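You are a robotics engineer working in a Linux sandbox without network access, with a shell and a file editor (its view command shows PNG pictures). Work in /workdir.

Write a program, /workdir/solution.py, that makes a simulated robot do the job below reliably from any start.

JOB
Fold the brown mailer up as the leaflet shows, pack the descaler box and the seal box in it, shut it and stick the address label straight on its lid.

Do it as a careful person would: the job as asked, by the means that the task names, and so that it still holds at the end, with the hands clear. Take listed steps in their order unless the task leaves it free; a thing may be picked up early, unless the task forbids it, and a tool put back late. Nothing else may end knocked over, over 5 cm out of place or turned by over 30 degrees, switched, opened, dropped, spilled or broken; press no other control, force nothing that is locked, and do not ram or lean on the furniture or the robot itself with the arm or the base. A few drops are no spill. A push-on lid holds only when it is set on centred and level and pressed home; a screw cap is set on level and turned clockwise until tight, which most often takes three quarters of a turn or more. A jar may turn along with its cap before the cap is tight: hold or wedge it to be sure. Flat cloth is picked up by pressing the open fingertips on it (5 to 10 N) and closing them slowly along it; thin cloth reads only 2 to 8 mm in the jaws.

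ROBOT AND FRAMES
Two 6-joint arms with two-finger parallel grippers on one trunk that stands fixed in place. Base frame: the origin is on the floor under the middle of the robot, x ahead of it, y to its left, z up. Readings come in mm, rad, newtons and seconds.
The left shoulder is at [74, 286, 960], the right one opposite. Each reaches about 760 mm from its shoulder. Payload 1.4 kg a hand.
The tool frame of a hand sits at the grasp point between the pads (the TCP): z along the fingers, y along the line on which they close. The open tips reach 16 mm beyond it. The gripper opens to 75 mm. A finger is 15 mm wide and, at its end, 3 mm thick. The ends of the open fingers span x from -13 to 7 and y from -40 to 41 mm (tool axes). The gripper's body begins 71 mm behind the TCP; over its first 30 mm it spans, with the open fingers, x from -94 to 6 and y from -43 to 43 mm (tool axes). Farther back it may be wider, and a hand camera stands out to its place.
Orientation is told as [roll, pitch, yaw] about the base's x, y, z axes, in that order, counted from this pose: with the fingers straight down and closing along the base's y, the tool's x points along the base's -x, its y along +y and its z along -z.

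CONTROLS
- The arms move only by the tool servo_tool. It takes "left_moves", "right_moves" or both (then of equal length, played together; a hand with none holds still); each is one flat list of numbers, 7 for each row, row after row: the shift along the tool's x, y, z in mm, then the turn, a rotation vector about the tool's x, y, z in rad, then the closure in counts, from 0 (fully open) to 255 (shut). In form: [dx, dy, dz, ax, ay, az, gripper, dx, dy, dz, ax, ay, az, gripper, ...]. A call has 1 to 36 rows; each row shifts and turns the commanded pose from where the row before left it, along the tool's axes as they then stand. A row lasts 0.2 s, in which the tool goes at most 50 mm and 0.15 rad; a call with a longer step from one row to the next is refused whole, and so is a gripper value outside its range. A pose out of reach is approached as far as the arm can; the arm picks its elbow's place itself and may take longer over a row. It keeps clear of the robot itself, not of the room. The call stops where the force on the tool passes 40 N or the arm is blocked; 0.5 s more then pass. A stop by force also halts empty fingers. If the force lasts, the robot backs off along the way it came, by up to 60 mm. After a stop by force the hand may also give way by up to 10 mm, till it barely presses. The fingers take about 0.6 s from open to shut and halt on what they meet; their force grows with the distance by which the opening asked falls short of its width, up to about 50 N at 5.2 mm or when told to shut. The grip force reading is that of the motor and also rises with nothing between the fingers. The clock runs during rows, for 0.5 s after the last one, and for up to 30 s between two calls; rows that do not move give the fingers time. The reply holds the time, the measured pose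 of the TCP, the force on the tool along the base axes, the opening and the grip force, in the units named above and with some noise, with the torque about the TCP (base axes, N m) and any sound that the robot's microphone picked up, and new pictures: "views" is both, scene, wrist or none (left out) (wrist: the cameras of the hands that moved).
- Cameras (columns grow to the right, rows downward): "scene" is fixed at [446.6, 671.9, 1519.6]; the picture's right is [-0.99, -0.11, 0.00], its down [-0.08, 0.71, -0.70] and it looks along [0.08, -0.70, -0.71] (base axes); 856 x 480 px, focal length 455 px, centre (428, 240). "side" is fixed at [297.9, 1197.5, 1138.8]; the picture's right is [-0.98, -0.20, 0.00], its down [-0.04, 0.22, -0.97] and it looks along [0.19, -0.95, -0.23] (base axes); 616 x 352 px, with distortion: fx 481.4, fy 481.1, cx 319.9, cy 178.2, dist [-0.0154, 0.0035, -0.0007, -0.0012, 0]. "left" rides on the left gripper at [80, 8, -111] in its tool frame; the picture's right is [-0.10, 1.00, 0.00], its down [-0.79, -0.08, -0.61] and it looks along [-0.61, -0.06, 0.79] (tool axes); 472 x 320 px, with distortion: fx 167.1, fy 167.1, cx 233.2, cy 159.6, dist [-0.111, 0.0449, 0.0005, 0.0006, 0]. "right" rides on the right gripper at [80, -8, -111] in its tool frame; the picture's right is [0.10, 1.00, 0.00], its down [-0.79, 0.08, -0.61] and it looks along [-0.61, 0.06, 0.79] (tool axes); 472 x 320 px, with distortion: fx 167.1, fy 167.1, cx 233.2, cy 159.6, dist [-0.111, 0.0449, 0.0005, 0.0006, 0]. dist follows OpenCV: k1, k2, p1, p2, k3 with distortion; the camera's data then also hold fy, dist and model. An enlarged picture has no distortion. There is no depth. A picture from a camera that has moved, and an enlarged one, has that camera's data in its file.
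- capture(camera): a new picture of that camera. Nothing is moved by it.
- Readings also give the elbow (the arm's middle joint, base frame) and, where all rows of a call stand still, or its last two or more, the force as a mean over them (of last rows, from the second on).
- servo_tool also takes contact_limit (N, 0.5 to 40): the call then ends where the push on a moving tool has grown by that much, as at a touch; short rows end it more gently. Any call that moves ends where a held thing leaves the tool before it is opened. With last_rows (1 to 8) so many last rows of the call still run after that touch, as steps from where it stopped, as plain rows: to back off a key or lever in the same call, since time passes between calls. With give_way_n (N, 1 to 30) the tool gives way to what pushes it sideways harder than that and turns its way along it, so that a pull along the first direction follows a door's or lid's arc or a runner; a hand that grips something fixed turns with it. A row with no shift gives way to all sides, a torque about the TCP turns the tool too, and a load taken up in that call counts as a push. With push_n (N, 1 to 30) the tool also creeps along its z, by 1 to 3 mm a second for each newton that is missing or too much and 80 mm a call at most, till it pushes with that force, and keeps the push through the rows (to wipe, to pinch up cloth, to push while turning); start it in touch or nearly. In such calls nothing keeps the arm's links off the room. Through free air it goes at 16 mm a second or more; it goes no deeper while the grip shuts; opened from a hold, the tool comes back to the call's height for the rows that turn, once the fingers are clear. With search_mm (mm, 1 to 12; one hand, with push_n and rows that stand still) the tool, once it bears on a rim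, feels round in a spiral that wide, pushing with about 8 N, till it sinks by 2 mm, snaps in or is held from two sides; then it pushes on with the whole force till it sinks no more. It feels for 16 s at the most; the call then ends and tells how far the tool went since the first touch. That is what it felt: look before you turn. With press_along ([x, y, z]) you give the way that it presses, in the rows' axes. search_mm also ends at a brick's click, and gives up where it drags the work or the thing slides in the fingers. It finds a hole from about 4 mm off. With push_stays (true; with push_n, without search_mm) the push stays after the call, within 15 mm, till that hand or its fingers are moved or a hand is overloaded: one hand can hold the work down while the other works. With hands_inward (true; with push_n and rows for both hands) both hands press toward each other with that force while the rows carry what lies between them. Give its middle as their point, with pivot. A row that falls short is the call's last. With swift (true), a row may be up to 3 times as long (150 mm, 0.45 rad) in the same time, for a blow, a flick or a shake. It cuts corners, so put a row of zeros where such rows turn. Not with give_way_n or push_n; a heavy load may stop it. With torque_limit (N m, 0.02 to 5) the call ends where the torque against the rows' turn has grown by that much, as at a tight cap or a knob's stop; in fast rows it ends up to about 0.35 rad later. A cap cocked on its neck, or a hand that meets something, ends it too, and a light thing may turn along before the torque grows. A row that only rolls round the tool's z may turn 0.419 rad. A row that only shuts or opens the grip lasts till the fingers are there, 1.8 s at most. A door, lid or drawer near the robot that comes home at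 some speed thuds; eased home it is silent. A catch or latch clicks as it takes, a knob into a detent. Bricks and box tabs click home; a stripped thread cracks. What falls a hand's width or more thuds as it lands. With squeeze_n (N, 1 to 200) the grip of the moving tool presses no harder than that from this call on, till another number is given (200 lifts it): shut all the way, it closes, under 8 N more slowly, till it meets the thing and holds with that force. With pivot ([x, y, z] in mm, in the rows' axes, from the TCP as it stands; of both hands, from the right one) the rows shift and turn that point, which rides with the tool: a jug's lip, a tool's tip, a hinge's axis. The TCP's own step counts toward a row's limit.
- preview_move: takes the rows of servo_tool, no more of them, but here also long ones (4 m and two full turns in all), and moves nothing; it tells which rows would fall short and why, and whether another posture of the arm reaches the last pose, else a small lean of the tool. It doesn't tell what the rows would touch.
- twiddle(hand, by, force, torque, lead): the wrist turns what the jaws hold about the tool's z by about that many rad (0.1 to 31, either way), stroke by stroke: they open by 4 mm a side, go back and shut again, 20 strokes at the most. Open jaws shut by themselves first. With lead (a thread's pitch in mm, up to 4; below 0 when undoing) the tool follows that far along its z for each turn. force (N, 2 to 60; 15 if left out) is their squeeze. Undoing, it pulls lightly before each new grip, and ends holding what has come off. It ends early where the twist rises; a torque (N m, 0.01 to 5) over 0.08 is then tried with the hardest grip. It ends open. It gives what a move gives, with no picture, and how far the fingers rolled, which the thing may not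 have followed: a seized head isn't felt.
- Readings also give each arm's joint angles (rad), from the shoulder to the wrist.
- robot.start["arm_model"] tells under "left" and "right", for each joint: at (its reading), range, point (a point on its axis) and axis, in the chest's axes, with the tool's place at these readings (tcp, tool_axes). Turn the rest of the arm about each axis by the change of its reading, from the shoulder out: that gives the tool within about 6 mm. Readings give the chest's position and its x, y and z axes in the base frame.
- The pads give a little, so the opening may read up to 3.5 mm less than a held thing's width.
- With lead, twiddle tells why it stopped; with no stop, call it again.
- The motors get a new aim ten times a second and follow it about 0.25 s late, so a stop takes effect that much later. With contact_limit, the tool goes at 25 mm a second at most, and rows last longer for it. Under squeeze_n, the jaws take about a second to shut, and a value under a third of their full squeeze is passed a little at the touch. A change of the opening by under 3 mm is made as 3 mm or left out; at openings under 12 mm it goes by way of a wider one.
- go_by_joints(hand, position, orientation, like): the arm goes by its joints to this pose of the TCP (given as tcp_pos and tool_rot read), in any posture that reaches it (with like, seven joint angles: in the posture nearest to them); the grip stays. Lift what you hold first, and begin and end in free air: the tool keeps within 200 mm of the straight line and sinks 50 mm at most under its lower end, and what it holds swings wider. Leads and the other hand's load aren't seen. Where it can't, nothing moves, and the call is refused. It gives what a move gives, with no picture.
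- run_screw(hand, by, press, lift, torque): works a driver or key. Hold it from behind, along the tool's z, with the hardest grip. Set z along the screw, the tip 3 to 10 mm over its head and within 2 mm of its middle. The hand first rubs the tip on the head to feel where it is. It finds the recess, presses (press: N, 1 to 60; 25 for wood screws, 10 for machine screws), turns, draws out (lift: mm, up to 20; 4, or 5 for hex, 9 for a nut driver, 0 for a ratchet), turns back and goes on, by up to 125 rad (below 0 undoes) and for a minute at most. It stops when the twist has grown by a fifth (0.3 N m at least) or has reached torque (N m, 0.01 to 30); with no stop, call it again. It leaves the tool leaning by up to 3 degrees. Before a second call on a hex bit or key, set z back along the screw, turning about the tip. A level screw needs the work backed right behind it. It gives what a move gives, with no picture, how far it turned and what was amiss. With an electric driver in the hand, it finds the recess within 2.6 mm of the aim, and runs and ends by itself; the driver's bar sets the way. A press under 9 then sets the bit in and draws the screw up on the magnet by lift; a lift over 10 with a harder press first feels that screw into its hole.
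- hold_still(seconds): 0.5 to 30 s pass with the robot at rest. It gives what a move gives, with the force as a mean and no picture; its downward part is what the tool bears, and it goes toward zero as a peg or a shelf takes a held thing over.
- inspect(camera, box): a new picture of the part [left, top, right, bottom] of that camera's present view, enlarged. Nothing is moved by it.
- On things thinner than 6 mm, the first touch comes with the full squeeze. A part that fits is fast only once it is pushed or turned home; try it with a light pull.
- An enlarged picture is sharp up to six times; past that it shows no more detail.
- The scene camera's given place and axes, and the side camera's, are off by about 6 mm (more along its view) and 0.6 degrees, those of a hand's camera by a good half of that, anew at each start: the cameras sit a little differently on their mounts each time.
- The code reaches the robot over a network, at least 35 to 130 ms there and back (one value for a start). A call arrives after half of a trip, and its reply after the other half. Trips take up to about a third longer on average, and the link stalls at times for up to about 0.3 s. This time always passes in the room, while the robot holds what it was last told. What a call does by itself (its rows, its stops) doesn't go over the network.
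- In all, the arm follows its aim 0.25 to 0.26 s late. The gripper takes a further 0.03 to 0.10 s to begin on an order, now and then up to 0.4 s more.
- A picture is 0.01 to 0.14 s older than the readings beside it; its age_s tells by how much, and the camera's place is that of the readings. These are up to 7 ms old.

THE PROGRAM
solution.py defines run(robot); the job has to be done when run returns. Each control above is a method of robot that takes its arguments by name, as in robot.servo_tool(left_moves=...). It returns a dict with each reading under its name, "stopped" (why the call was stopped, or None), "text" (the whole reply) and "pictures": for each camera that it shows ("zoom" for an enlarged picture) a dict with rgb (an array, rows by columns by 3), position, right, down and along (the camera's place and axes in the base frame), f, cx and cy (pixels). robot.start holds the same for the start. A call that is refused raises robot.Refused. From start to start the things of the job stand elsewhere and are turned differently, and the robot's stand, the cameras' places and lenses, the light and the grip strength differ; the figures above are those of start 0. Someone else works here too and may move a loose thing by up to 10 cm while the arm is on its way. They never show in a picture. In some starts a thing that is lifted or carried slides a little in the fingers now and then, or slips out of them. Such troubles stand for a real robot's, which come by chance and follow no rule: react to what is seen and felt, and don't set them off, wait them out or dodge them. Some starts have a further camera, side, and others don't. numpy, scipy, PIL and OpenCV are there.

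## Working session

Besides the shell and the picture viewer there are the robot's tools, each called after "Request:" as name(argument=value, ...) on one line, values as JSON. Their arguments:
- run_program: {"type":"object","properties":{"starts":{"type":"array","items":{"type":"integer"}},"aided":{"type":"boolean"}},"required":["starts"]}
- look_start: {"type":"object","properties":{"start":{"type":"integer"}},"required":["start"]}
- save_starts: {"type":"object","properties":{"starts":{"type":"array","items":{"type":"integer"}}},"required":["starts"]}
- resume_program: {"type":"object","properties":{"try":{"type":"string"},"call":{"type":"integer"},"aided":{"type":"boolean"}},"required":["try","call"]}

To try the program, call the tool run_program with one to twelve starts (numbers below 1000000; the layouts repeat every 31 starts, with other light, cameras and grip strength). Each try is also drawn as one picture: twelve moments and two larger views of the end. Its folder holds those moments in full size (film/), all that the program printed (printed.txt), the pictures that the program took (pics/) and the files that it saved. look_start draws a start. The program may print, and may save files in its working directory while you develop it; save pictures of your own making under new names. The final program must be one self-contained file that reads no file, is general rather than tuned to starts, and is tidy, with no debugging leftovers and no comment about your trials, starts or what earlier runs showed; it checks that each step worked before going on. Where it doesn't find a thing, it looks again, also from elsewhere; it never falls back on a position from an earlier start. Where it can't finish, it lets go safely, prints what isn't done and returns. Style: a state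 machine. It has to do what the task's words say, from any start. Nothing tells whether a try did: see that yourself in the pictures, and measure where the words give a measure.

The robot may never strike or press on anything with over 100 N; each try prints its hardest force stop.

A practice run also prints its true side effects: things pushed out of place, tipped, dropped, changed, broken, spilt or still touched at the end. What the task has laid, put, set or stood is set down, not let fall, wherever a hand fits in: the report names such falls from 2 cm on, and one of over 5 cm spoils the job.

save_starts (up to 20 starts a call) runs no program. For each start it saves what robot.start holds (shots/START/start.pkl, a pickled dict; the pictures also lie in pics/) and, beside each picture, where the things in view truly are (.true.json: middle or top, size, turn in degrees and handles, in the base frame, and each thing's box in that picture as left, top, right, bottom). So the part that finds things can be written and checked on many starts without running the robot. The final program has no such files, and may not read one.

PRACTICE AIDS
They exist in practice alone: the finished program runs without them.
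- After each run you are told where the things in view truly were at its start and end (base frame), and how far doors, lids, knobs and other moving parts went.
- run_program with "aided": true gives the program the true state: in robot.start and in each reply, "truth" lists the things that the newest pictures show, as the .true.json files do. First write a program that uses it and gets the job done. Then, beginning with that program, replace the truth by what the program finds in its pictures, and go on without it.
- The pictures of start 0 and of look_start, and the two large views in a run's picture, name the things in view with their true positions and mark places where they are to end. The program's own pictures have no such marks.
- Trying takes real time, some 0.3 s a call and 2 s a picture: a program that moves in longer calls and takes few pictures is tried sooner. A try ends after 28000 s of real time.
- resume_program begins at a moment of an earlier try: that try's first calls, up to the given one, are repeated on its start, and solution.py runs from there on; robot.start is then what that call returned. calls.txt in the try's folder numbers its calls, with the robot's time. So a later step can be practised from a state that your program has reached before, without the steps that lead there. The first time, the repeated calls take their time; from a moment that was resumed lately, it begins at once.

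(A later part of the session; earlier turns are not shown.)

```bash
cd /workdir && cat src/mailer.py src/skills.py
```

```text
from geometry import *

# ---------------------------------------------------------------- the mailer
# Its own axes: u to its right, v toward its lid, from the middle of its floor.

CARD = 3.0
WALL = 63.0
HALF_DEPTH, HALF_WIDTH, EAR_HINGE, WING_HINGE = 61.5, 98.3, 94.8, 87.0
LID_HINGE, FLAP_HINGE, FLAP_EDGE, SIDE_EDGE = 124.4, 244.6, 303.0, 230.3
SIGN = {"left": -1, "right": 1}


def symmetric(half):
    return half + [(-u, v) for u, v in half[::-1]]


def panel_table():
    """name: (parent, a point of the hinge, the way in which the panel lies from it, corners)"""
    ear = [(EAR_HINGE, 64.5), (149, 64.5), (153, 68.5), (153, 106), (129, 120), (EAR_HINGE, 122)]
    wing = [(WING_HINGE, 128), (100, 131), (115, 140), (130, 158), (142, 178), (142, 220), (WING_HINGE, 238)]
    panels = {
        "floor": (None, (0, 0), Y, symmetric([(HALF_WIDTH, -HALF_DEPTH), (HALF_WIDTH, HALF_DEPTH)])),
        "front": ("floor", (0, -HALF_DEPTH), -Y, symmetric([(95, -LID_HINGE), (95, -HALF_DEPTH)])),
        "back": ("floor", (0, HALF_DEPTH), Y, symmetric([(95, HALF_DEPTH), (95, LID_HINGE)])),
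        "lid": ("back", (0, LID_HINGE), Y, symmetric([(88, LID_HINGE), (88, FLAP_HINGE)])),
        "flap": ("lid", (0, FLAP_HINGE), Y, symmetric([(83, FLAP_HINGE), (83, 283), (77, 297), (63, FLAP_EDGE)])),
    }
    for side, s in SIGN.items():
        for name, parent, hinge, corners in (
                ("front ear", "front", EAR_HINGE, [(u, -v) for u, v in ear[::-1]]),
                ("back ear", "back", EAR_HINGE, ear),
                ("wing", "lid", WING_HINGE, wing),
                ("outer", "floor", HALF_WIDTH, [(HALF_WIDTH, -63), (161.4, -63), (161.4, 63), (HALF_WIDTH, 63)]),
                ("rim", f"{side} outer", 161.4, [(161.4, -59), (168.2, -59), (168.2, 59), (161.4, 59)]),
                ("inner", f"{side} rim", 168.2, [(168.2, -59), (230, -56), (230, 56), (168.2, 59)])):
            panels[f"{side} {name}"] = parent, (s * hinge, 0), s * X, [(s * u, v) for u, v in corners[::s]]
    return panels


PANELS = panel_table()


def crease_length(panel):
    _, _, outward, corners = PANELS[panel]
    return np.ptp(np.array(corners) @ np.cross(outward, Z)[:2])


def panel_poses(angles):
    """For each panel the turn and shift that take its points from the flat blank to the folded mailer."""
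    poses = {}
    for name, (parent, hinge, outward, _) in PANELS.items():
        turn, shift = poses.get(parent, (np.eye(3), np.zeros(3)))
        fold, pivot = about(np.cross(outward, Z), angles.get(name, 0.0)), vec(*hinge, CARD / 2)
        poses[name] = turn @ fold, shift + turn @ (pivot - fold @ pivot)
    return poses


def blank_outline(step=3.0):
    """Points on the flat blank's upper edge, and the way along the edge (card on the left) at each."""
    lines = [[(11, -124.4), (95, -124.4)], [(95, -122), (129, -120), (153, -106), (153, -68.5)],
             [(168.2, -59), (230, -56), (230, -48)], [(230, -17), (230, 17)], [(230, 48), (230, 56), (168.2, 59)],
             [(153, 68.5), (153, 106), (129, 120), (105, 121.4)], [(115, 140), (130, 158), (142, 178), (142, 220), (90, 237)],
             [(83, 247), (83, 283), (77, 297), (63, 303), (0, 303)]]
    points, ways = [], []
    for line in lines + [[(-u, v) for u, v in line[::-1]] for line in lines]:
        for a, b in zip(line, line[1:]):
            a, b = vec(*a, CARD), vec(*b, CARD)
            count = max(1, int(np.linalg.norm(b - a) / step))
            points += [a + (b - a) * (i + 0.5) / count for i in range(count)]
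            ways += [unit(b - a)] * count
    return np.array(points), np.array(ways)
from seeing import *

# ---------------------------------------------------------------- what both hands know how to do

CREASE_MOMENT = 0.9  # N mm for each mm of a crease's length
LEAFLET_FOOT = vec(660, -10)  # the leaflet's easel takes up the table beyond this corner
U, V = X, Y
OTHER = {"left": "right", "right": "left"}
DETOURS = sorted((vec(aside, -lift, fold, lift - fold, 0, 0) for aside in (0, 0.3, 0.6) for lift in (0, 0.15, 0.3, 0.5, 0.75)
                  for fold in (0, 0.35, -0.3)), key=np.linalg.norm)


def leaning(along_u, along_v, flat_side):
    """Axes of a hand whose fingers point down and by so many degrees along u and v."""
    return tool_axes(vec(np.tan(np.radians(along_u)), np.tan(np.radians(along_v)), -1), flat_side)


def touching(point, axes, direction, gap=0.0, force=0.0, finger=None):
    """The goal in which the foremost part of the fingertips, or of the one on that side, meets a point and pushes."""
    sides = (-1, 1) if finger is None else (np.sign(axes[:, 1] @ finger),)
    corners = np.array([(x, s * (gap / 2 + y), TIP[2]) for x in (-7, 7) for s in sides for y in (0, 3)])
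    lead = corners @ axes.T @ direction
    weights = np.exp(lead - lead.max())
    return Goal(point, axes, gap, weights @ corners / weights.sum(), force * direction)


class Skills:
    def __init__(self, robot):
        self.hands = Hands(robot)
        self.eyes = Eyes(self.hands)
        self.mailer, self.held, self.at_work, self.calibrated = None, None, (), False
        self.parking = {side: min((vec(-SIGN[side] * heading, 0.0, 1.65, 1.35, np.pi / 2, 0) for heading in (0.8, 1.2, 1.6, 2.0)),
                                  key=lambda joints: self.eyes.share_hidden(arm_spheres(side, joints, OPEN))) for side in SIGN}

    def clearance(self, side, joints, gap, things):
        """The least distance of an arm from the robot, the table, the things on the board and the spheres given."""
        spheres = self.hands[side].spheres(joints, gap)
        beside_board = np.hypot(np.maximum(spheres[:, 1] - 30, 0), np.maximum(spheres[:, 2] - TABLE - 90, 0))
        return min(gap_to_trunk(spheres), gap_between(spheres, things),
                   (np.minimum(spheres[:, 2] - TABLE, beside_board) - spheres[:, 3]).min())

    def in_the_way(self, side):
        return np.vstack([self.hands[OTHER[side]].spheres()] + ([self.mailer.spheres()] if self.mailer else []))

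    def room(self, side, goals, blocks=(), things=None):
        """The least room of an arm in any of the goals: to its limits, at 100 mm a radian, and to the robot, table, blocks and spheres."""
        arm, least = self.hands[side], np.inf
        for goal in goals:
            joints = arm.joints_for(goal)
            miss = np.linalg.norm(arm.goal_at(joints).position - goal.position)
            least = min(least, 100 * min(joint_room(joints) - 0.06, np.sin(joints[4]) - 0.15) - miss)
            if least < 0:
                break
            spheres = arm.spheres(joints, goal.gap)
            thick = spheres[spheres[:, 3] > 11]
            before_leaflet = np.maximum(LEAFLET_FOOT[0] + (thick[:, 2] - TABLE) / 2 - thick[:, 0], LEAFLET_FOOT[1] - thick[:, 1])
            least = min(least, gap_to_trunk(spheres) - 10, (np.minimum(thick[:, 2] - TABLE, before_leaflet) - thick[:, 3]).min(),
                        np.inf if things is None else gap_between(spheres, things) - 10,
                        *(block.gaps(thick).min() for block in blocks))
        return least

    def lookout(self, side, target, distance, unlike=None):
        """Takes a hand to where its camera sees a point from above, if told so from another side than before, and gives that view;
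        where it cannot get, the scene camera has to do."""
        ray, things, choices = about(Y, -12) @ Z, self.in_the_way(side), []
        for heading in range(0, 360, 30):
            for slant, bearing in [(0, 0)] + [(slant, bearing) for slant in (15, 30, 45) for bearing in range(0, 360, 45)]:
                tilt = about(vec(*polar(bearing), 0), slant)
                axes = tilt @ tool_axes(-Z, vec(*polar(heading), 0)) @ about(Y, 12)
                goal = Goal(target - distance * axes @ ray, axes, OPEN, CAMERA_PLACE[side])
                room = self.room(side, [goal])
                if room > 5:
                    room = min(room, self.clearance(side, self.hands[side].joints_for(goal), OPEN, things) - 15)
                novelty = 0 if unlike is None else min(30, np.degrees(np.arccos(np.clip(-tilt[:, 2] @ unit(target - unlike), -1, 1))))
                choices.append((min(room, 25) - slant / 3 + novelty / 2 - 100 * (room < 5), goal))
        merit, goal = max(choices, key=lambda choice: choice[0])
        if merit < -50:
            self.park(side)
            return self.eyes.scene_view(target, distance)
        self.swing(side, goal.held_at(TIP))
        self.hands.wait()
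        return self.eyes.hand_view(side)

    def swing(self, side, goal):
        """Takes a hand through free air, by way of the joints, with the least detour that keeps it clear."""
        arm, things = self.hands[side], self.in_the_way(side)
        if arm.adrift:
            self.hands.anchor(side)
        start, end, share = arm.joints_for(arm.goal), arm.joints_for(goal), np.linspace(0, 1, 13)[:, None]
        gap, best = max(arm.gap, goal.gap), (-np.inf, None)
        for detour in DETOURS:
            path = start + (end - start) * share + np.sin(np.pi * share) * detour * [-SIGN[side], 1, 1, 1, 1, 1]
            path[1:-1] = np.clip(path[1:-1], JOINT_LOW + 0.08, JOINT_HIGH - 0.08)
            gaps = np.array([self.clearance(side, joints, gap, things) for joints in path])
            spare = (gaps - np.minimum(20, np.minimum(gaps[0] + 60 * share, gaps[-1] + 60 * (1 - share))[:, 0] - 3)).min()
            best = max(best, (spare, path), key=lambda pair: pair[0])
            if spare >= 0:
                break
        arm.trim = np.zeros(6)
        count = 2 if abs(end - start).max() < 0.9 else 1
        self.hands.move(speed=240, turn=42, **{side: [arm.goal_at(joints, gap=goal.gap) for joints in best[1][count:-1:count]] + [goal]})

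    def park(self, *sides):
        for side in sides:
            if not self.parked(side):
                self.swing(side, self.hands[side].goal_at(self.parking[side], gap=0 if self.hands[side].loaded else OPEN))

    def parked(self, side):
        return abs(self.hands[side].joints - self.parking[side]).max() < 0.2

    def look(self, doubts=(), drift=8.0, least=0.2):
        """Measures where the mailer lies, and the creases in doubt, with every camera that may see it."""
        views = [self.eyes.scene_view(self.mailer.place(0, 30, 0), 300)] + [self.eyes.hand_view(side) for side in SIGN if not self.parked(side)]
        mailer, share, sure = fit_thing(views, self.mailer, dict(doubts), drift)
        self.note_look(views, mailer, share, sure)
        if share < least:
            raise Trouble("the mailer does not look as it should")
        self.mailer = mailer
        if self.held:
            self.note_hold(*self.held[:2])

    def lies_at(self, spot, within):
        return np.linalg.norm(self.mailer.place.origin - spot.origin) < within

    def note_hold(self, side, spot):
        """Notes where a spot of the floor, and the mailer's heading, lie in the hand that holds it."""
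        position, axes = self.hands[side].pose()
        self.held = side, spot, (self.mailer.place(spot) - position) @ axes, self.mailer.place.axes[:, 0] @ axes

    def follow(self):
        """Takes the mailer's place from the hand that holds it."""
        side, spot, point, heading = self.held
        position, axes = self.hands[side].pose()
        yaw = self.mailer.place.yaw + wrap(np.degrees(np.arctan2(*(axes @ heading)[1::-1])) - self.mailer.place.yaw)
        self.mailer.place = Frame(*(position + axes @ point - about(Z, yaw) @ spot)[:2], yaw)

    def pin(self, side, point, axes, force=14.0, way=None):
        """Presses the fingertips down on a point; they come from above and behind, or the way given."""
        hands, goal = self.hands, touching(point, axes, -Z, force=force)
        free = goal.but(force=(0, 0, 0))
        self.swing(side, free.shifted(90 * unit(Z - axes[:, 2]) if way is None else way))
        hands.move(speed=100, **{side: free.shifted(6 * Z)})
        hands.settle(side, within=2)
        hands.move(speed=50, **{side: goal})

    def drag(self, side, target):
        """Draws the mailer along with the hand that pins it."""
        arm, place = self.hands[side], self.mailer.place
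        pinned = arm.goal.shifted(target - place.origin)
        self.hands.move(speed=80, **{side: [arm.goal.but(force=-6 * Z), pinned.but(force=2.6 * unit(target - place.origin) - 6 * Z)]})
        self.hands.settle(side, pressed=[Z], within=2)
        self.hands.move(**{side: pinned})
        self.mailer.place = Frame(*target[:2], place.yaw)

    def lift_off(self, side, way=None):
        """Takes the strain off an arm, sideways first, and draws the hand back."""
        arm = self.hands[side]
        free = Goal(*arm.pose(), arm.goal.gap, np.zeros(3)).held_at(arm.goal.at)
        way = 90 * unit(Z - free.axes[:, 2]) if way is None else way
        arm.trim = np.zeros(6)
        self.hands.move(speed=100, **{side: [free.but(force=Z * min(0, arm.goal.force[2]))] * 2 + [free, free.shifted(way)]})

    def let_go(self, side, gap=36, way=None):
        """Takes the strain off an arm, opens its fingers and draws it back: the way given, or else up and away."""
        arm = self.hands[side]
        free = Goal(*arm.pose(), arm.goal.gap, np.zeros(3))
        other = self.hands[OTHER[side]].spheres()
        least = min(20, gap_between(arm.spheres(), other))

        def clear(way):
            return all(arm.reaches(goal) and gap_between(arm.spheres(arm.joints_for(goal)), other) > least - 3
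                       for goal in (free.shifted(way / 3), free.shifted(way)))

        if way is None:
            ways = [78 * unit(Z - free.axes[:, 2]), -70 * free.axes[:, 2], 70 * Z, 60 * unit(SHOULDER[side] + 300 * Z - free.point)]
            way = next(filter(clear, ways), 0 * Z)
        arm.trim, arm.holding = np.zeros(6), arm.loaded
        self.hands.move(speed=80, **{side: free})
        self.hands.move(dwell=2, **{side: free.but(gap=gap)})
        self.hands.move(**{side: free.shifted(way, gap=gap)})

    def release(self):
        """The hand that holds the mailer lets it go."""
        held, self.held = self.held, None
        if held:
            self.let_go(held[0])

    def clear_hands(self):
        """Both hands let go of the mailer and go to rest; what one carries, it keeps."""
        for side, arm in self.hands.arms.items():
            if not self.parked(side) and not (self.held and self.held[0] == side):
                self.let_go(side, 0 if arm.loaded else min(OPEN, arm.gap + 24))
        self.release()
        self.park("left", "right")

    def scoop(self, side, panel, edge, axes, degrees, push, gap=OPEN, follow=1.0, curl=0.0):
        """Lifts a panel off the table: the pad of one open finger presses against its edge and rises with it."""
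        hands, place = self.hands, self.mailer.place
        _, hinge, outward, _ = PANELS[panel]
        hinge = place(*(vec(*edge) - outward[:2] * ((vec(*edge) - hinge) @ outward[:2])), CARD / 2)
        outward = place.axes @ outward
        lowest = touching(hinge, axes, -Z, gap).at
        at = vec(lowest[0], np.sign(axes[:, 1] @ outward) * gap / 2, TIP[2])
        goal = Goal(place(*edge, max(0, (axes @ (at - lowest))[2])), axes, gap, at)
        beside = goal.shifted(7 * outward)
        self.swing(side, beside.shifted(60 * unit(Z - axes[:, 2])))
        hands.move(speed=100, **{side: beside.shifted(8 * Z)})
        hands.settle(side, within=1.5)
        hands.move(speed=40, **{side: [beside.but(force=-3 * Z), goal.but(force=-3 * Z - push * outward)]})
        self.show("on edge", side)
        lift, crease = CREASE_MOMENT * crease_length(panel) / np.linalg.norm(goal.point - hinge), np.cross(outward, Z)
        path = []
        for angle in np.linspace(0, degrees, 7)[1:]:
            turn = about(crease, angle)
            point = hinge + turn @ (goal.point - hinge) * (1 - curl * (angle / degrees) ** 2)
            force = turn @ ((1 + lift * min(1, angle / 15)) * Z - push * outward)
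            path.append(goal.but(point=point, axes=about(crease, follow * angle) @ axes, force=force))
        hands.move(speed=200, turn=42, **{side: path})
        self.show("scooped", side)
        eased = hands[side].goal.but(force=(0, 0, 0))
        hands.move(speed=60, **{side: [eased, eased.shifted(turn @ (25 * outward + 10 * Z))]})

    def pushing(self, panel, spot, axes, angle, gap=0.0, off=0.0, finger=None):
        """The goal in which the fingertips hold a panel at an angle by a spot on its underside, or stand off from it."""
        _, hinge, outward, _ = PANELS[panel]
        turn, shift = Mailer(self.mailer.place, {**self.mailer.angles, panel: angle}).poses()[panel]
        force = 0.0 if off else CREASE_MOMENT * crease_length(panel) / ((vec(*spot) - hinge) @ outward[:2])
        return touching(turn @ vec(*spot, -off) + shift, axes, turn[:, 2], gap, force, finger)

    def calibration_goals(self, side, count):
        """Postures, as unlike each other as can be, from which the hand's camera sees the blank."""
        arm, place, choices = self.hands[side], self.mailer.place, []
        dice = np.random.default_rng(0)
        for _ in range(100000):
            if len(choices) == 150:
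                break
            point = place(dice.uniform(-170, 130), dice.uniform(-170, 200), dice.uniform(45, 130))
            axes = rotation(vec(dice.uniform(-0.9, 0.9), dice.uniform(-0.8, 0.3), 0)) @ about(Z, dice.uniform(-150, 150)) @ tool_axes(-Z, -X)
            goal = Goal(point, axes, OPEN)
            eye, look = goal.position + axes @ CAMERA_PLACE[side], axes @ CAMERA_AXES[side][:, 2]
            if look[2] > -0.55 or np.linalg.norm(eye + look * (TABLE - eye[2]) / look[2] - place(0, 50, 0)) > 150:
                continue
            joints = arm.joints_for(goal)
            spheres = arm_spheres(side, joints, OPEN)
            floor = TABLE + np.where(spheres[:, 1] < 90, 115, 35)
            if joint_room(joints) > 0.15 and gap_to_trunk(spheres) > 30 and (spheres[:, 2] - spheres[:, 3] > floor).all():
                choices.append((joints, goal))
        weight = vec(2, 1.5, 1, 1, 1.3, 0.5)
        chosen = [min(choices, key=lambda choice: abs(choice[0][4] - np.pi / 2) + abs(choice[0][5]) - 2 * joint_room(choice[0]))]
        while len(chosen) < count:
            chosen.append(max(choices, key=lambda choice: min(np.linalg.norm((choice[0] - c[0]) * weight) for c in chosen)))
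        return [chosen[0][1]] + [goal for _, goal in sorted(chosen[1:], key=lambda choice: choice[0][5])]

    def calibrate(self):
        """Measures the arms' and the cameras' errors against the flat blank."""
        hands, eyes = self.hands, self.eyes
        eyes.scene_error = np.zeros(6), eyes.scene.position
        for side in SIGN:
            hands[side].errors = np.zeros_like(hands[side].errors)
        scene = eyes.scene_view(self.mailer.place(0, 70, 0), 330)
        in_scene, _ = find_blank(scene.camera)
        place, sightings, mounts = in_scene, [], {}
        self.mailer = Mailer(place)
        for side in SIGN:
            arm, shots = hands[side], []
            goals = self.calibration_goals(side, 11)
            for goal in goals:
                self.swing(side, goal)
                hands.wait()
                camera = eyes.picture(side)
                shots.append((camera, joints_of_picture(arm, camera)))
            self.park(side)
            brightest = shots[0][0].placed(np.zeros(3), np.eye(3))
            brightest.image = np.percentile([camera.image for camera, _ in shots], 75, axis=0)
            mounts[side] = fit_mount(side, brightest)
            if mounts[side] is None:
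                raise Trouble(f"the {side} hand's fingers were not seen")
            hidden = hand_mask(in_hand(brightest, side, mounts[side]), OPEN)
            for camera, joints in shots:
                pivot = arm.pose_at(joints, arm.errors)[0]
                found = locate_camera(true_camera(arm, camera, joints, arm.errors), place, hidden, pivot)
                if found:
                    seen = found[0].placed(place.local(found[0].position), place.axes.T @ found[0].axes)
                    sightings.append((side, joints, place.local(pivot), seen, found[1]))
                    place, misses = fit_arms(hands, sightings, mounts, place)
            if sum(sighting[0] == side for sighting in sightings) < 7 or np.median(misses) > 2.5:
                raise Trouble(f"the {side} arm could not be measured against the blank")
        pivot, (after, _) = in_scene.origin, find_blank(eyes.scene_view(in_scene(0, 70, 0), 330).camera)
        if np.linalg.norm(after.origin - pivot) > 6 or abs(after.yaw - in_scene.yaw) > 2:
            raise Trouble("the mailer was moved while the arms were measured")
        rough = np.r_[place.origin - pivot, 0, 0, np.radians(place.yaw - in_scene.yaw)]
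        points, ways = blank_outline()
        moved = scene.camera.moved(rough, pivot)
        fit = fit_camera(moved, moved.warmth(), place(points), ways @ place.axes.T, place.origin,
                         vec(3, 3, 10, 0.012, 0.012, 0.005), (6, 4, 3, 2), scene.hidden | moved.dark(2))
        true, given = moved.moved(fit[0], place.origin), eyes.scene
        eyes.scene_error = np.r_[true.position - given.position, rotation_vector(true.axes @ scene.camera.axes.T @ rotation(eyes.scene_error[0][3:]))], given.position
        self.mailer, self.calibrated = Mailer(place), True
```

```bash
cd /workdir && sed -n 1,300p src/folding.py
```

```text
from skills import *

# ---------------------------------------------------------------- folding and shutting the mailer

TURNING_SPOT, WALL_SPOT = Frame(395, 280, 0), Frame(410, 235, 10)
ROLLING_SPOT, LEFT_SIDE_SPOT = Frame(388, 250, -78), Frame(410, 225, -84)
HOLD_DOWN, EAR_IS_IN = 15.0, 25.0
PALM = vec(6, 0, -67)
EAR_KNOTS = (-36, 40, 100, 150)
EAR_STROKES = {  # where a right ear is touched; at each knot, the fingers' lean along u and v and where their flat side faces
    "back": ((141, 96), ((-54, 20, 276), (-47, 25, 268), (-46, 42, 233), (-54, 55, 214))),
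    "front": ((136, -98), ((-46, 3, 249), (-46, 12, 249), (-46, 45, 249), (-62, 30, 249))),
}
LIFT_KNOTS = (20, 34, 46, 58, 66, 78)
LIFT_STROKE = (  # at each knot, the fingers' lean along u and v, their opening, and the share of the force that goes toward the crease
    (18, 56, 68, 0), (28, 49, 60, 0), (34, 42, 51, 0), (36, 36, 44, 0), (36, 49, 42, 0.2), (36, 58, 42, 0.3))
ROLL = (  # the inner and the outer fingertip, and the force, each outward and upward
    ((180, 88), (207, 72), (0, 0)), ((150, 105), (187, 77), (-1, 0)), ((105, 120), (150, 73), (-1.5, 0)),
    ((63, 108), (116, 55), (-2, -1.5)), ((45, 85), (99, 40), (-2, -3)), ((42, 64), (99, 38), (-1, -2.5)),
    ((48, 40), (99, 30), (-1, -2)), ((54, 20), (99, 20), (-1, -2)), ((56, 8), (99, 9), (-1, -2)))
ROLL_ANEW = (((125, 98), (162, 36), (0, 0)), ((100, 102), (135, 42), (-1, 0)), ((65, 100), (108, 42), (-2, -1))) + ROLL[4:]


class Folding(Skills):
    def __init__(self, robot):
        super().__init__(robot)
        self.clicks_before, self.fixtures = {}, []

    def find_blank(self):
        """Looks for the flat mailer with the scene camera, and failing that with a hand's."""
        self.park("left", "right")
        for side, spot in ((None, None), ("left", (430, 200)), ("right", (430, 0)), ("left", (400, 350))):
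            view = self.lookout(side, vec(*spot, TABLE), 400) if side else self.eyes.scene_view()
            place, score = find_blank(view.camera)
            self.park("left", "right")
            if score > 0.45:
                self.mailer = Mailer(place)
                return
        raise Trouble("the flat mailer was not found")

    def slide_blank(self, target):
        self.pin("left", self.mailer.place(0, 0, CARD), tool_axes(-Z, -X), force=6)
        self.drag("left", target.origin)
        self.lift_off("left")

    def turn_blank(self, yaw, spot, way):
        """The right hand pins the middle of the floor and the left one pushes a spot of the blank's edge round it."""
        hands, place = self.hands, self.mailer.place
        outward = unit((place.origin - SHOULDER["right"]) * [1, 1, 0])
        self.pin("right", place(0, 0, CARD), tool_axes(1.1 * outward - Z, np.cross(outward, Z)), force=6)

        def on_edge(frame, off=0.0, force=0.0):
            point, push = frame(spot - off * way), frame.axes @ way
            away = (point - SHOULDER["left"]) * [1, 1, 0]
            axes = tool_axes(unit(away) * np.clip((np.linalg.norm(away) - 380) / 350, 0, 1) - Z, -away)
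            goal = touching(point, axes, -Z, force=3)
            return goal.shifted(-push * (push @ axes @ (touching(point, axes, push).at - goal.at)), force=goal.force + force * push)

        self.pin("left", on_edge(place, 10).point, on_edge(place, 10).axes, force=3)
        frames = [Frame(*place.origin[:2], angle) for angle in np.linspace(place.yaw, yaw, 2 + int(abs(yaw - place.yaw) / 8))]
        hands.move(speed=80, left=[on_edge(frame, force=3) for frame in frames])
        hands.settle("left", pressed=[Z], within=3)
        self.show("turned", "left", "right")
        self.lift_off("left")
        self.lift_off("right")
        self.mailer.place = frames[-1]

    def wall_pusher(self, panel, across, radius, lean):
        """The goals in which a fingertip pushes a wall over; its lean and its distance from the crease go by the angle."""
        def pushing(angle, force=0.0, off=0.0):
            spot = across, PANELS[panel][2][1] * (HALF_DEPTH + radius(angle))
            goal = self.pushing(panel, spot, self.mailer.place.axes @ lean(angle), angle, off=off)
            return goal.but(force=force * unit(goal.force)) if force else goal

        return pushing

    def crush(self, force, rest):
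        """Presses a folded-over wall down till the left fingertip has sunk to a share of its height."""
        arm, heights = self.hands["left"], []
        for share in (0.55, 0.8, 0.95) + (1,) * 13:
            self.hands.press(dwell=2, left=share * force)
            heights.append(arm.point(arm.goal.at)[2] - TABLE - CARD)
            self.show(f"press {share} {self.mailer.place.local(arm.point(arm.goal.at)).round()}", "left")
            if heights[-1] < rest * heights[0]:
                break

    def raise_back_wall(self):
        """Lifts the lid's edge, slips a finger under it up to the back wall, and presses that wall over toward the floor."""
        hands, place = self.hands, self.mailer.place
        self.swing("left", Goal(place(0, FLAP_EDGE + 30, 110), place.axes @ leaning(0, -5, -U), OPEN))
        self.pin("right", place(0, 2, CARD), place.axes @ leaning(33, 28, -U), force=9)
        hands.move(right=hands["right"].goal.but(force=place.axes @ vec(0, 1.5, -11)))
        if self.mailer.point("flap", 0, FLAP_EDGE)[2] < TABLE + 25:
            self.scoop("left", "back", (0, FLAP_EDGE), place.axes @ leaning(0, -5, -U), 44, 4.5, curl=0.04)
            self.mailer.angles.update(lid=12)
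            self.look({"flap": 10, "lid": 15, "back": 5})
        if self.mailer.point("flap", 0, FLAP_EDGE)[2] < TABLE + 9:
            raise Trouble("the lid was not lifted off the table")
        place = self.mailer.place

        def wedge(radius, degrees, askew, lean, force=(0, 0, 0)):
            along, up = polar(degrees)
            return Goal(place(0, HALF_DEPTH + radius * along, radius * up), place.axes @ about(Z, askew) @ leaning(0, -lean, -U), force=place.axes @ force)

        hands.move(left=[wedge(280, 30, 20, 20), wedge(265, 6, 25, 42), wedge(255, 2, 25, 45), wedge(205, 3, 22, 50),
                         wedge(185, 20, 18, 52), wedge(165, 48, 10, 55)])
        hands.move(speed=100, left=[wedge(110, 38, 5, 58), wedge(82, 12, 0, 58)])
        hands.settle("left", within=2)
        hands.move(speed=60, left=[wedge(70, 3, 0, 58, (0, 0, -1)), wedge(50, 3, 0, 58, (0, -2, -1))])
        pushing = self.wall_pusher("back", 0, lambda angle: np.interp(angle, (100, 130), (52, 60)),
                                   lambda angle: leaning(0, -np.interp(angle, (110, 135, 150), (58, 46, 22)), -U))
        for angle, force in ((20, 4), (45, 4), (75, 4), (100, 5), (120, 7), (135, 9)):
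            hands.track("left", [pushing(angle, force)])
            self.show(f"push {angle}", "left")
        hands.press(left=place.axes @ vec(0, -2.5, -9))
        self.lift_off("right", place.axes @ vec(-20, -130, 70))
        self.park("right")
        self.show("unpinned", "left")
        hands.move(left=hands["left"].goal.but(axes=pushing(150).axes))
        self.crush(place.axes @ vec(0, -7.5, -30), 0.47)
        hands.move(speed=100, left=[pushing(150, 10), pushing(135, 3)] + [pushing(angle, off=2) for angle in (115, 90, 70)])
        self.lift_off("left", place.axes @ vec(0, 75, 0))
        self.mailer.angles.update({"back": 90, "lid": -10, "left back ear": -36, "right back ear": -36})
        self.mailer.place = place.moved(*-25 * place.axes[:2, 1], 0)
        self.look({"back": 20, "lid": 15, "flap": 10}, 20)

    def wedge_front_wall(self):
        """The left hand tips the mailer by its lid, so that a right finger gets under the front wall."""
        hands, place = self.hands, self.mailer.place
        axes, flap = place.axes, self.mailer.poses()["flap"][0]
        grip = self.mailer.gripping("flap", (0, 268), 0.5 * U, 50)
        self.swing("left", grip.shifted(75 * flap[:, 1]))
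        hands.settle("left", within=2)
        hands.move(left=grip)
        self.close_on("left", grip, squeeze=25)
        shift = vec(0, 295 - place.origin[1], 0)
        self.mailer.place = place = place.moved(*shift[:2], 0)
        down = grip.shifted(shift, gap=0)
        hands.move(speed=80, left=[grip.shifted(10 * Z, gap=0), down.turned(place(-120, 0, 0), about(axes[:, 1], -10)).shifted(6 * Z)])
        hands.settle("left", within=3)
        self.show("lifted", "left")

        def wedge(v):
            return touching(place(-24, v, 1), axes @ leaning(8, 58, -U), -Z, OPEN)

        self.swing("right", wedge(-145).shifted(70 * Z))
        hands.move(right=wedge(-142).shifted(2 * Z))
        hands.settle("right", within=2)
        hands.move(speed=60, right=wedge(-108).but(force=axes @ vec(0, 1, -1)))
        self.show("under", "right")
        hands.move(speed=60, left=down)
        hands["left"].holding = False
        hands.move(dwell=3, left=down.but(gap=50))
        hands.move(left=down.shifted(70 * flap[:, 1], gap=50))
        self.look({"front": 10, "back": 5, "lid": 5}, 15)

    def pin_floor(self):
        if not self.hands["left"].goal.force.any():
            place = self.mailer.place
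            self.pin("left", place(28, 13, CARD), place.axes @ leaning(0, 4, -U), force=18, way=place.axes @ vec(0, -48, 170))
            self.show("pinned", "left", "right")

    def lift_front_wall(self):
        """With the floor pinned, the right finger's pad lifts the front wall by its edge, and its tip then pushes it past upright.
        The aim keeps just ahead of the wall, and the force goes by how readily the wall follows."""
        hands, arm, place = self.hands, self.hands["right"], self.mailer.place
        self.pin_floor()

        def lifting(angle, stage, force=0.0, off=0.0):
            along_u, along_v, gap, inward = (np.interp(stage, LIFT_KNOTS, values) for values in zip(*LIFT_STROKE))
            goal = self.pushing("front", (-24, -HALF_DEPTH - 51), place.axes @ leaning(along_u, along_v, -U), angle, gap, off, -Z)
            along, up = polar(angle)
            return goal.but(force=force * place.axes @ vec(0, up + inward * along, along - inward * up))

        angle, stage, force = 10, 0, 4.0
        for _ in range(28):
            stage = max(stage + 3, angle + 10)
            goal = min((lifting(angle + 10, stage, less) for less in np.arange(force, 2, -0.25)), key=lambda goal: max(arm.strain(goal), MOST_LIFT))
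            hands.move(speed=60, turn=25, right=goal)
            arm.correct([goal.force], gain=0.5)
            _, v, height = place.local(arm.point(goal.at))
            reached = np.degrees(np.arctan2(height, -HALF_DEPTH - v))
            angle, force = reached, np.clip(force + (angle + 8 - reached) / 12, 3, 7)
            self.show(f"lift {angle:.0f} {stage:.0f} {force:.1f}", "right")
            if angle > 94:
                break
        arm.trim, rest = np.zeros(6), lifting(angle / 2, 100, off=3)
        hands.move(right=[lifting(0.75 * angle, 100, 2), rest, rest.shifted(-50 * rest.axes[:, 2])])
        self.mailer.angles["front"] = angle / 2
        self.look({"front": 10}, 6)

    def overfold_front_wall(self):
        """With the floor pinned, the shut right fingers push the front wall so far over that it springs back to nearly upright."""
        hands, start = self.hands, self.mailer.angles["front"]
        self.pin_floor()
        pushing = self.wall_pusher("front", -24, lambda angle: 53,
                                   lambda angle: leaning(np.interp(angle, (40, 120), (8, 32)), np.interp(angle, (70, 130), (58, 45)), -U))
        ready = pushing(start, off=7)
        behind = ready.shifted(-45 * ready.axes[:, 2])
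        if self.parked("right"):
            self.swing("right", behind.shifted(40 * Z))
        hands.move(dwell=2, right=behind)
        hands.settle("right", within=3, tries=2)
        hands.move(right=ready)
        hands.settle("right", within=2)
        self.show("again", "right")
        for angle, force in ((70, 2), (90, 4), (110, 5.5), (128, 6.5), (138, 8)):
            hands.track("right", [pushing(angle, force)])
            self.show(f"push {angle}", "right")
        hands["right"].trim = np.zeros(6)
        hands.move(speed=80, right=[pushing(128, 3)] + [pushing(angle, off=2) for angle in (110, 90, 72, 60)])
        self.lift_off("right", self.mailer.place.axes @ vec(-20, -40, 90))
        self.lift_off("left", 110 * Z)
        self.mailer.angles.update({"front": 73, "left front ear": -3, "right front ear": -3})
        self.look({"front": 20, "back": 6, "lid": 8}, 12)

    def close_on(self, side, goal, least=1.2, squeeze=40):
        self.hands.move(dwell=5, options={"squeeze_n": squeeze}, **{side: goal.but(gap=0)})
        if self.hands[side].gap < least:
            raise Trouble(f"the {side} hand closed on nothing")
        self.hands[side].holding = True

    def take_over(self, side, grip, way, least, spot):
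        """A hand comes down along a wall and closes on it; the hand that held the mailer till then lets go."""
        self.swing(side, grip.shifted(1.6 * way))
        self.hands.move(speed=100, **{side: grip.shifted(way)})
        self.hands.settle(side, within=1.5)
        self.hands.move(speed=80, **{side: grip})
        self.hands.settle(side, within=1.5)
        self.close_on(side, grip, least)
        self.release()
        self.note_hold(side, spot)

    def hold_front(self, across, skew):
        """The left hand takes the front wall, unless it holds the mailer already, and sets that wall upright."""
        if self.held and self.held[0] == "left":
            return
        mailer, spot = self.mailer, vec(across, -HALF_DEPTH, 0)
        grip = mailer.gripping("front", (across, -103), skew * U, 36)
        self.take_over("left", grip, -50 * mailer.poses()["front"][0][:, 1], 1.2, spot)
        turn = about(mailer.place.axes[:, 0], mailer.angles["front"] - 90)
        self.hands.move(speed=60, left=grip.turned(mailer.point("front", *spot[:2]), turn, gap=0))
        mailer.angles["front"] = 90
        self.note_hold("left", spot)

    def hold_side(self, side):
        """A hand takes the rolled wall on its side, unless it holds the mailer already."""
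        if not (self.held and self.held[0] == side):
            place, spot = self.mailer.place, SIGN[side] * 95 * U
            self.take_over(side, Goal(place(spot + vec(0, -10, 25)), place.axes @ leaning(0, 36, -V), 34), 55 * Z, 6, spot)

    def carry(self, target, press=HOLD_DOWN, helped=False, within=20.0):
        """The hand that holds the mailer sets it in a place, unless it lies there, and presses it on the table; the other may go along."""
        hands, place, side = self.hands, self.mailer.place, self.held[0]
        goals = {side: hands[side].goal.but(force=(0, 0, 0))}
        if helped:
            goals[OTHER[side]] = hands[OTHER[side]].goal
        shift, turn = target.origin - place.origin, target.yaw - place.yaw
        if self.lies_at(target, within) and abs(turn) < within / 4:
            return hands.move(speed=60, **{side: goals[side].but(force=-press * Z)})
        places = [place.moved(*shift[:2] * t, turn * t).raised(5) for t in np.linspace(0, 1, 2 + int(abs(turn) / 15))]
        self.mailer.place = target
        hands.move(speed=100, turn=30, **{hand: [goal.carried(place, there) for there in places] for hand, goal in goals.items()})
        hands.settle(side, within=1.5)
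        goals[side] = goals[side].but(force=-press * Z)
        hands.move(speed=40, **{hand: goal.carried(place, target) for hand, goal in goals.items()})
        self.show("set down", side)

    def fold_ears(self, side):
        self.look({"back": 5, "lid": 5, f"{side} back ear": 8, f"{side} front ear": 8})
        for wall in ("back", "front"):
            if self.mailer.angles[f"{side} {wall} ear"] < EAR_IS_IN:
                self.fold_ear(side, wall)

    def ears_are_in(self, side):
        """An ear that still stands out shows against the table; one that is in hardly shows at all."""
        ears = f"{side} back ear", f"{side} front ear"
        self.look({"back": 8, "lid": 4, **dict.fromkeys(ears, 45)})
        folded = [ear for ear in ears if self.mailer.angles[ear] > EAR_IS_IN]
        self.mailer.angles.update(dict.fromkeys(folded, 83))
        return len(folded) == 2

    def fold_ear(self, side, wall, most=150):
        """Sweeps an ear round with the closed fingertips, so far that it springs back to about square."""
        hands, s, ear = self.hands, SIGN[side], f"{side} {wall} ear"
        (u, v), leans = EAR_STROKES[wall]

        def pushing(angle, off=0.0):
            along_u, along_v, facing = (np.interp(angle, EAR_KNOTS, values) for values in zip(*leans))
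            axes = self.mailer.place.axes @ leaning(s * along_u, along_v, vec(*polar(facing), 0) * [s, 1, 1])
            return self.pushing(ear, (s * u, v - (angle - 60) / 20 * (wall == "back")), axes, angle, off=off)

        self.follow()
        start = self.mailer.angles[ear]
        ready = pushing(start, 14)
        self.swing(side, ready.shifted(-70 * ready.axes[:, 2] + 15 * Z))
        hands.move(speed=100, **{side: ready.shifted(-35 * ready.axes[:, 2])})
        hands.settle(side, within=2)
        hands.move(speed=100, **{side: ready})
        self.show("ready", side)
```

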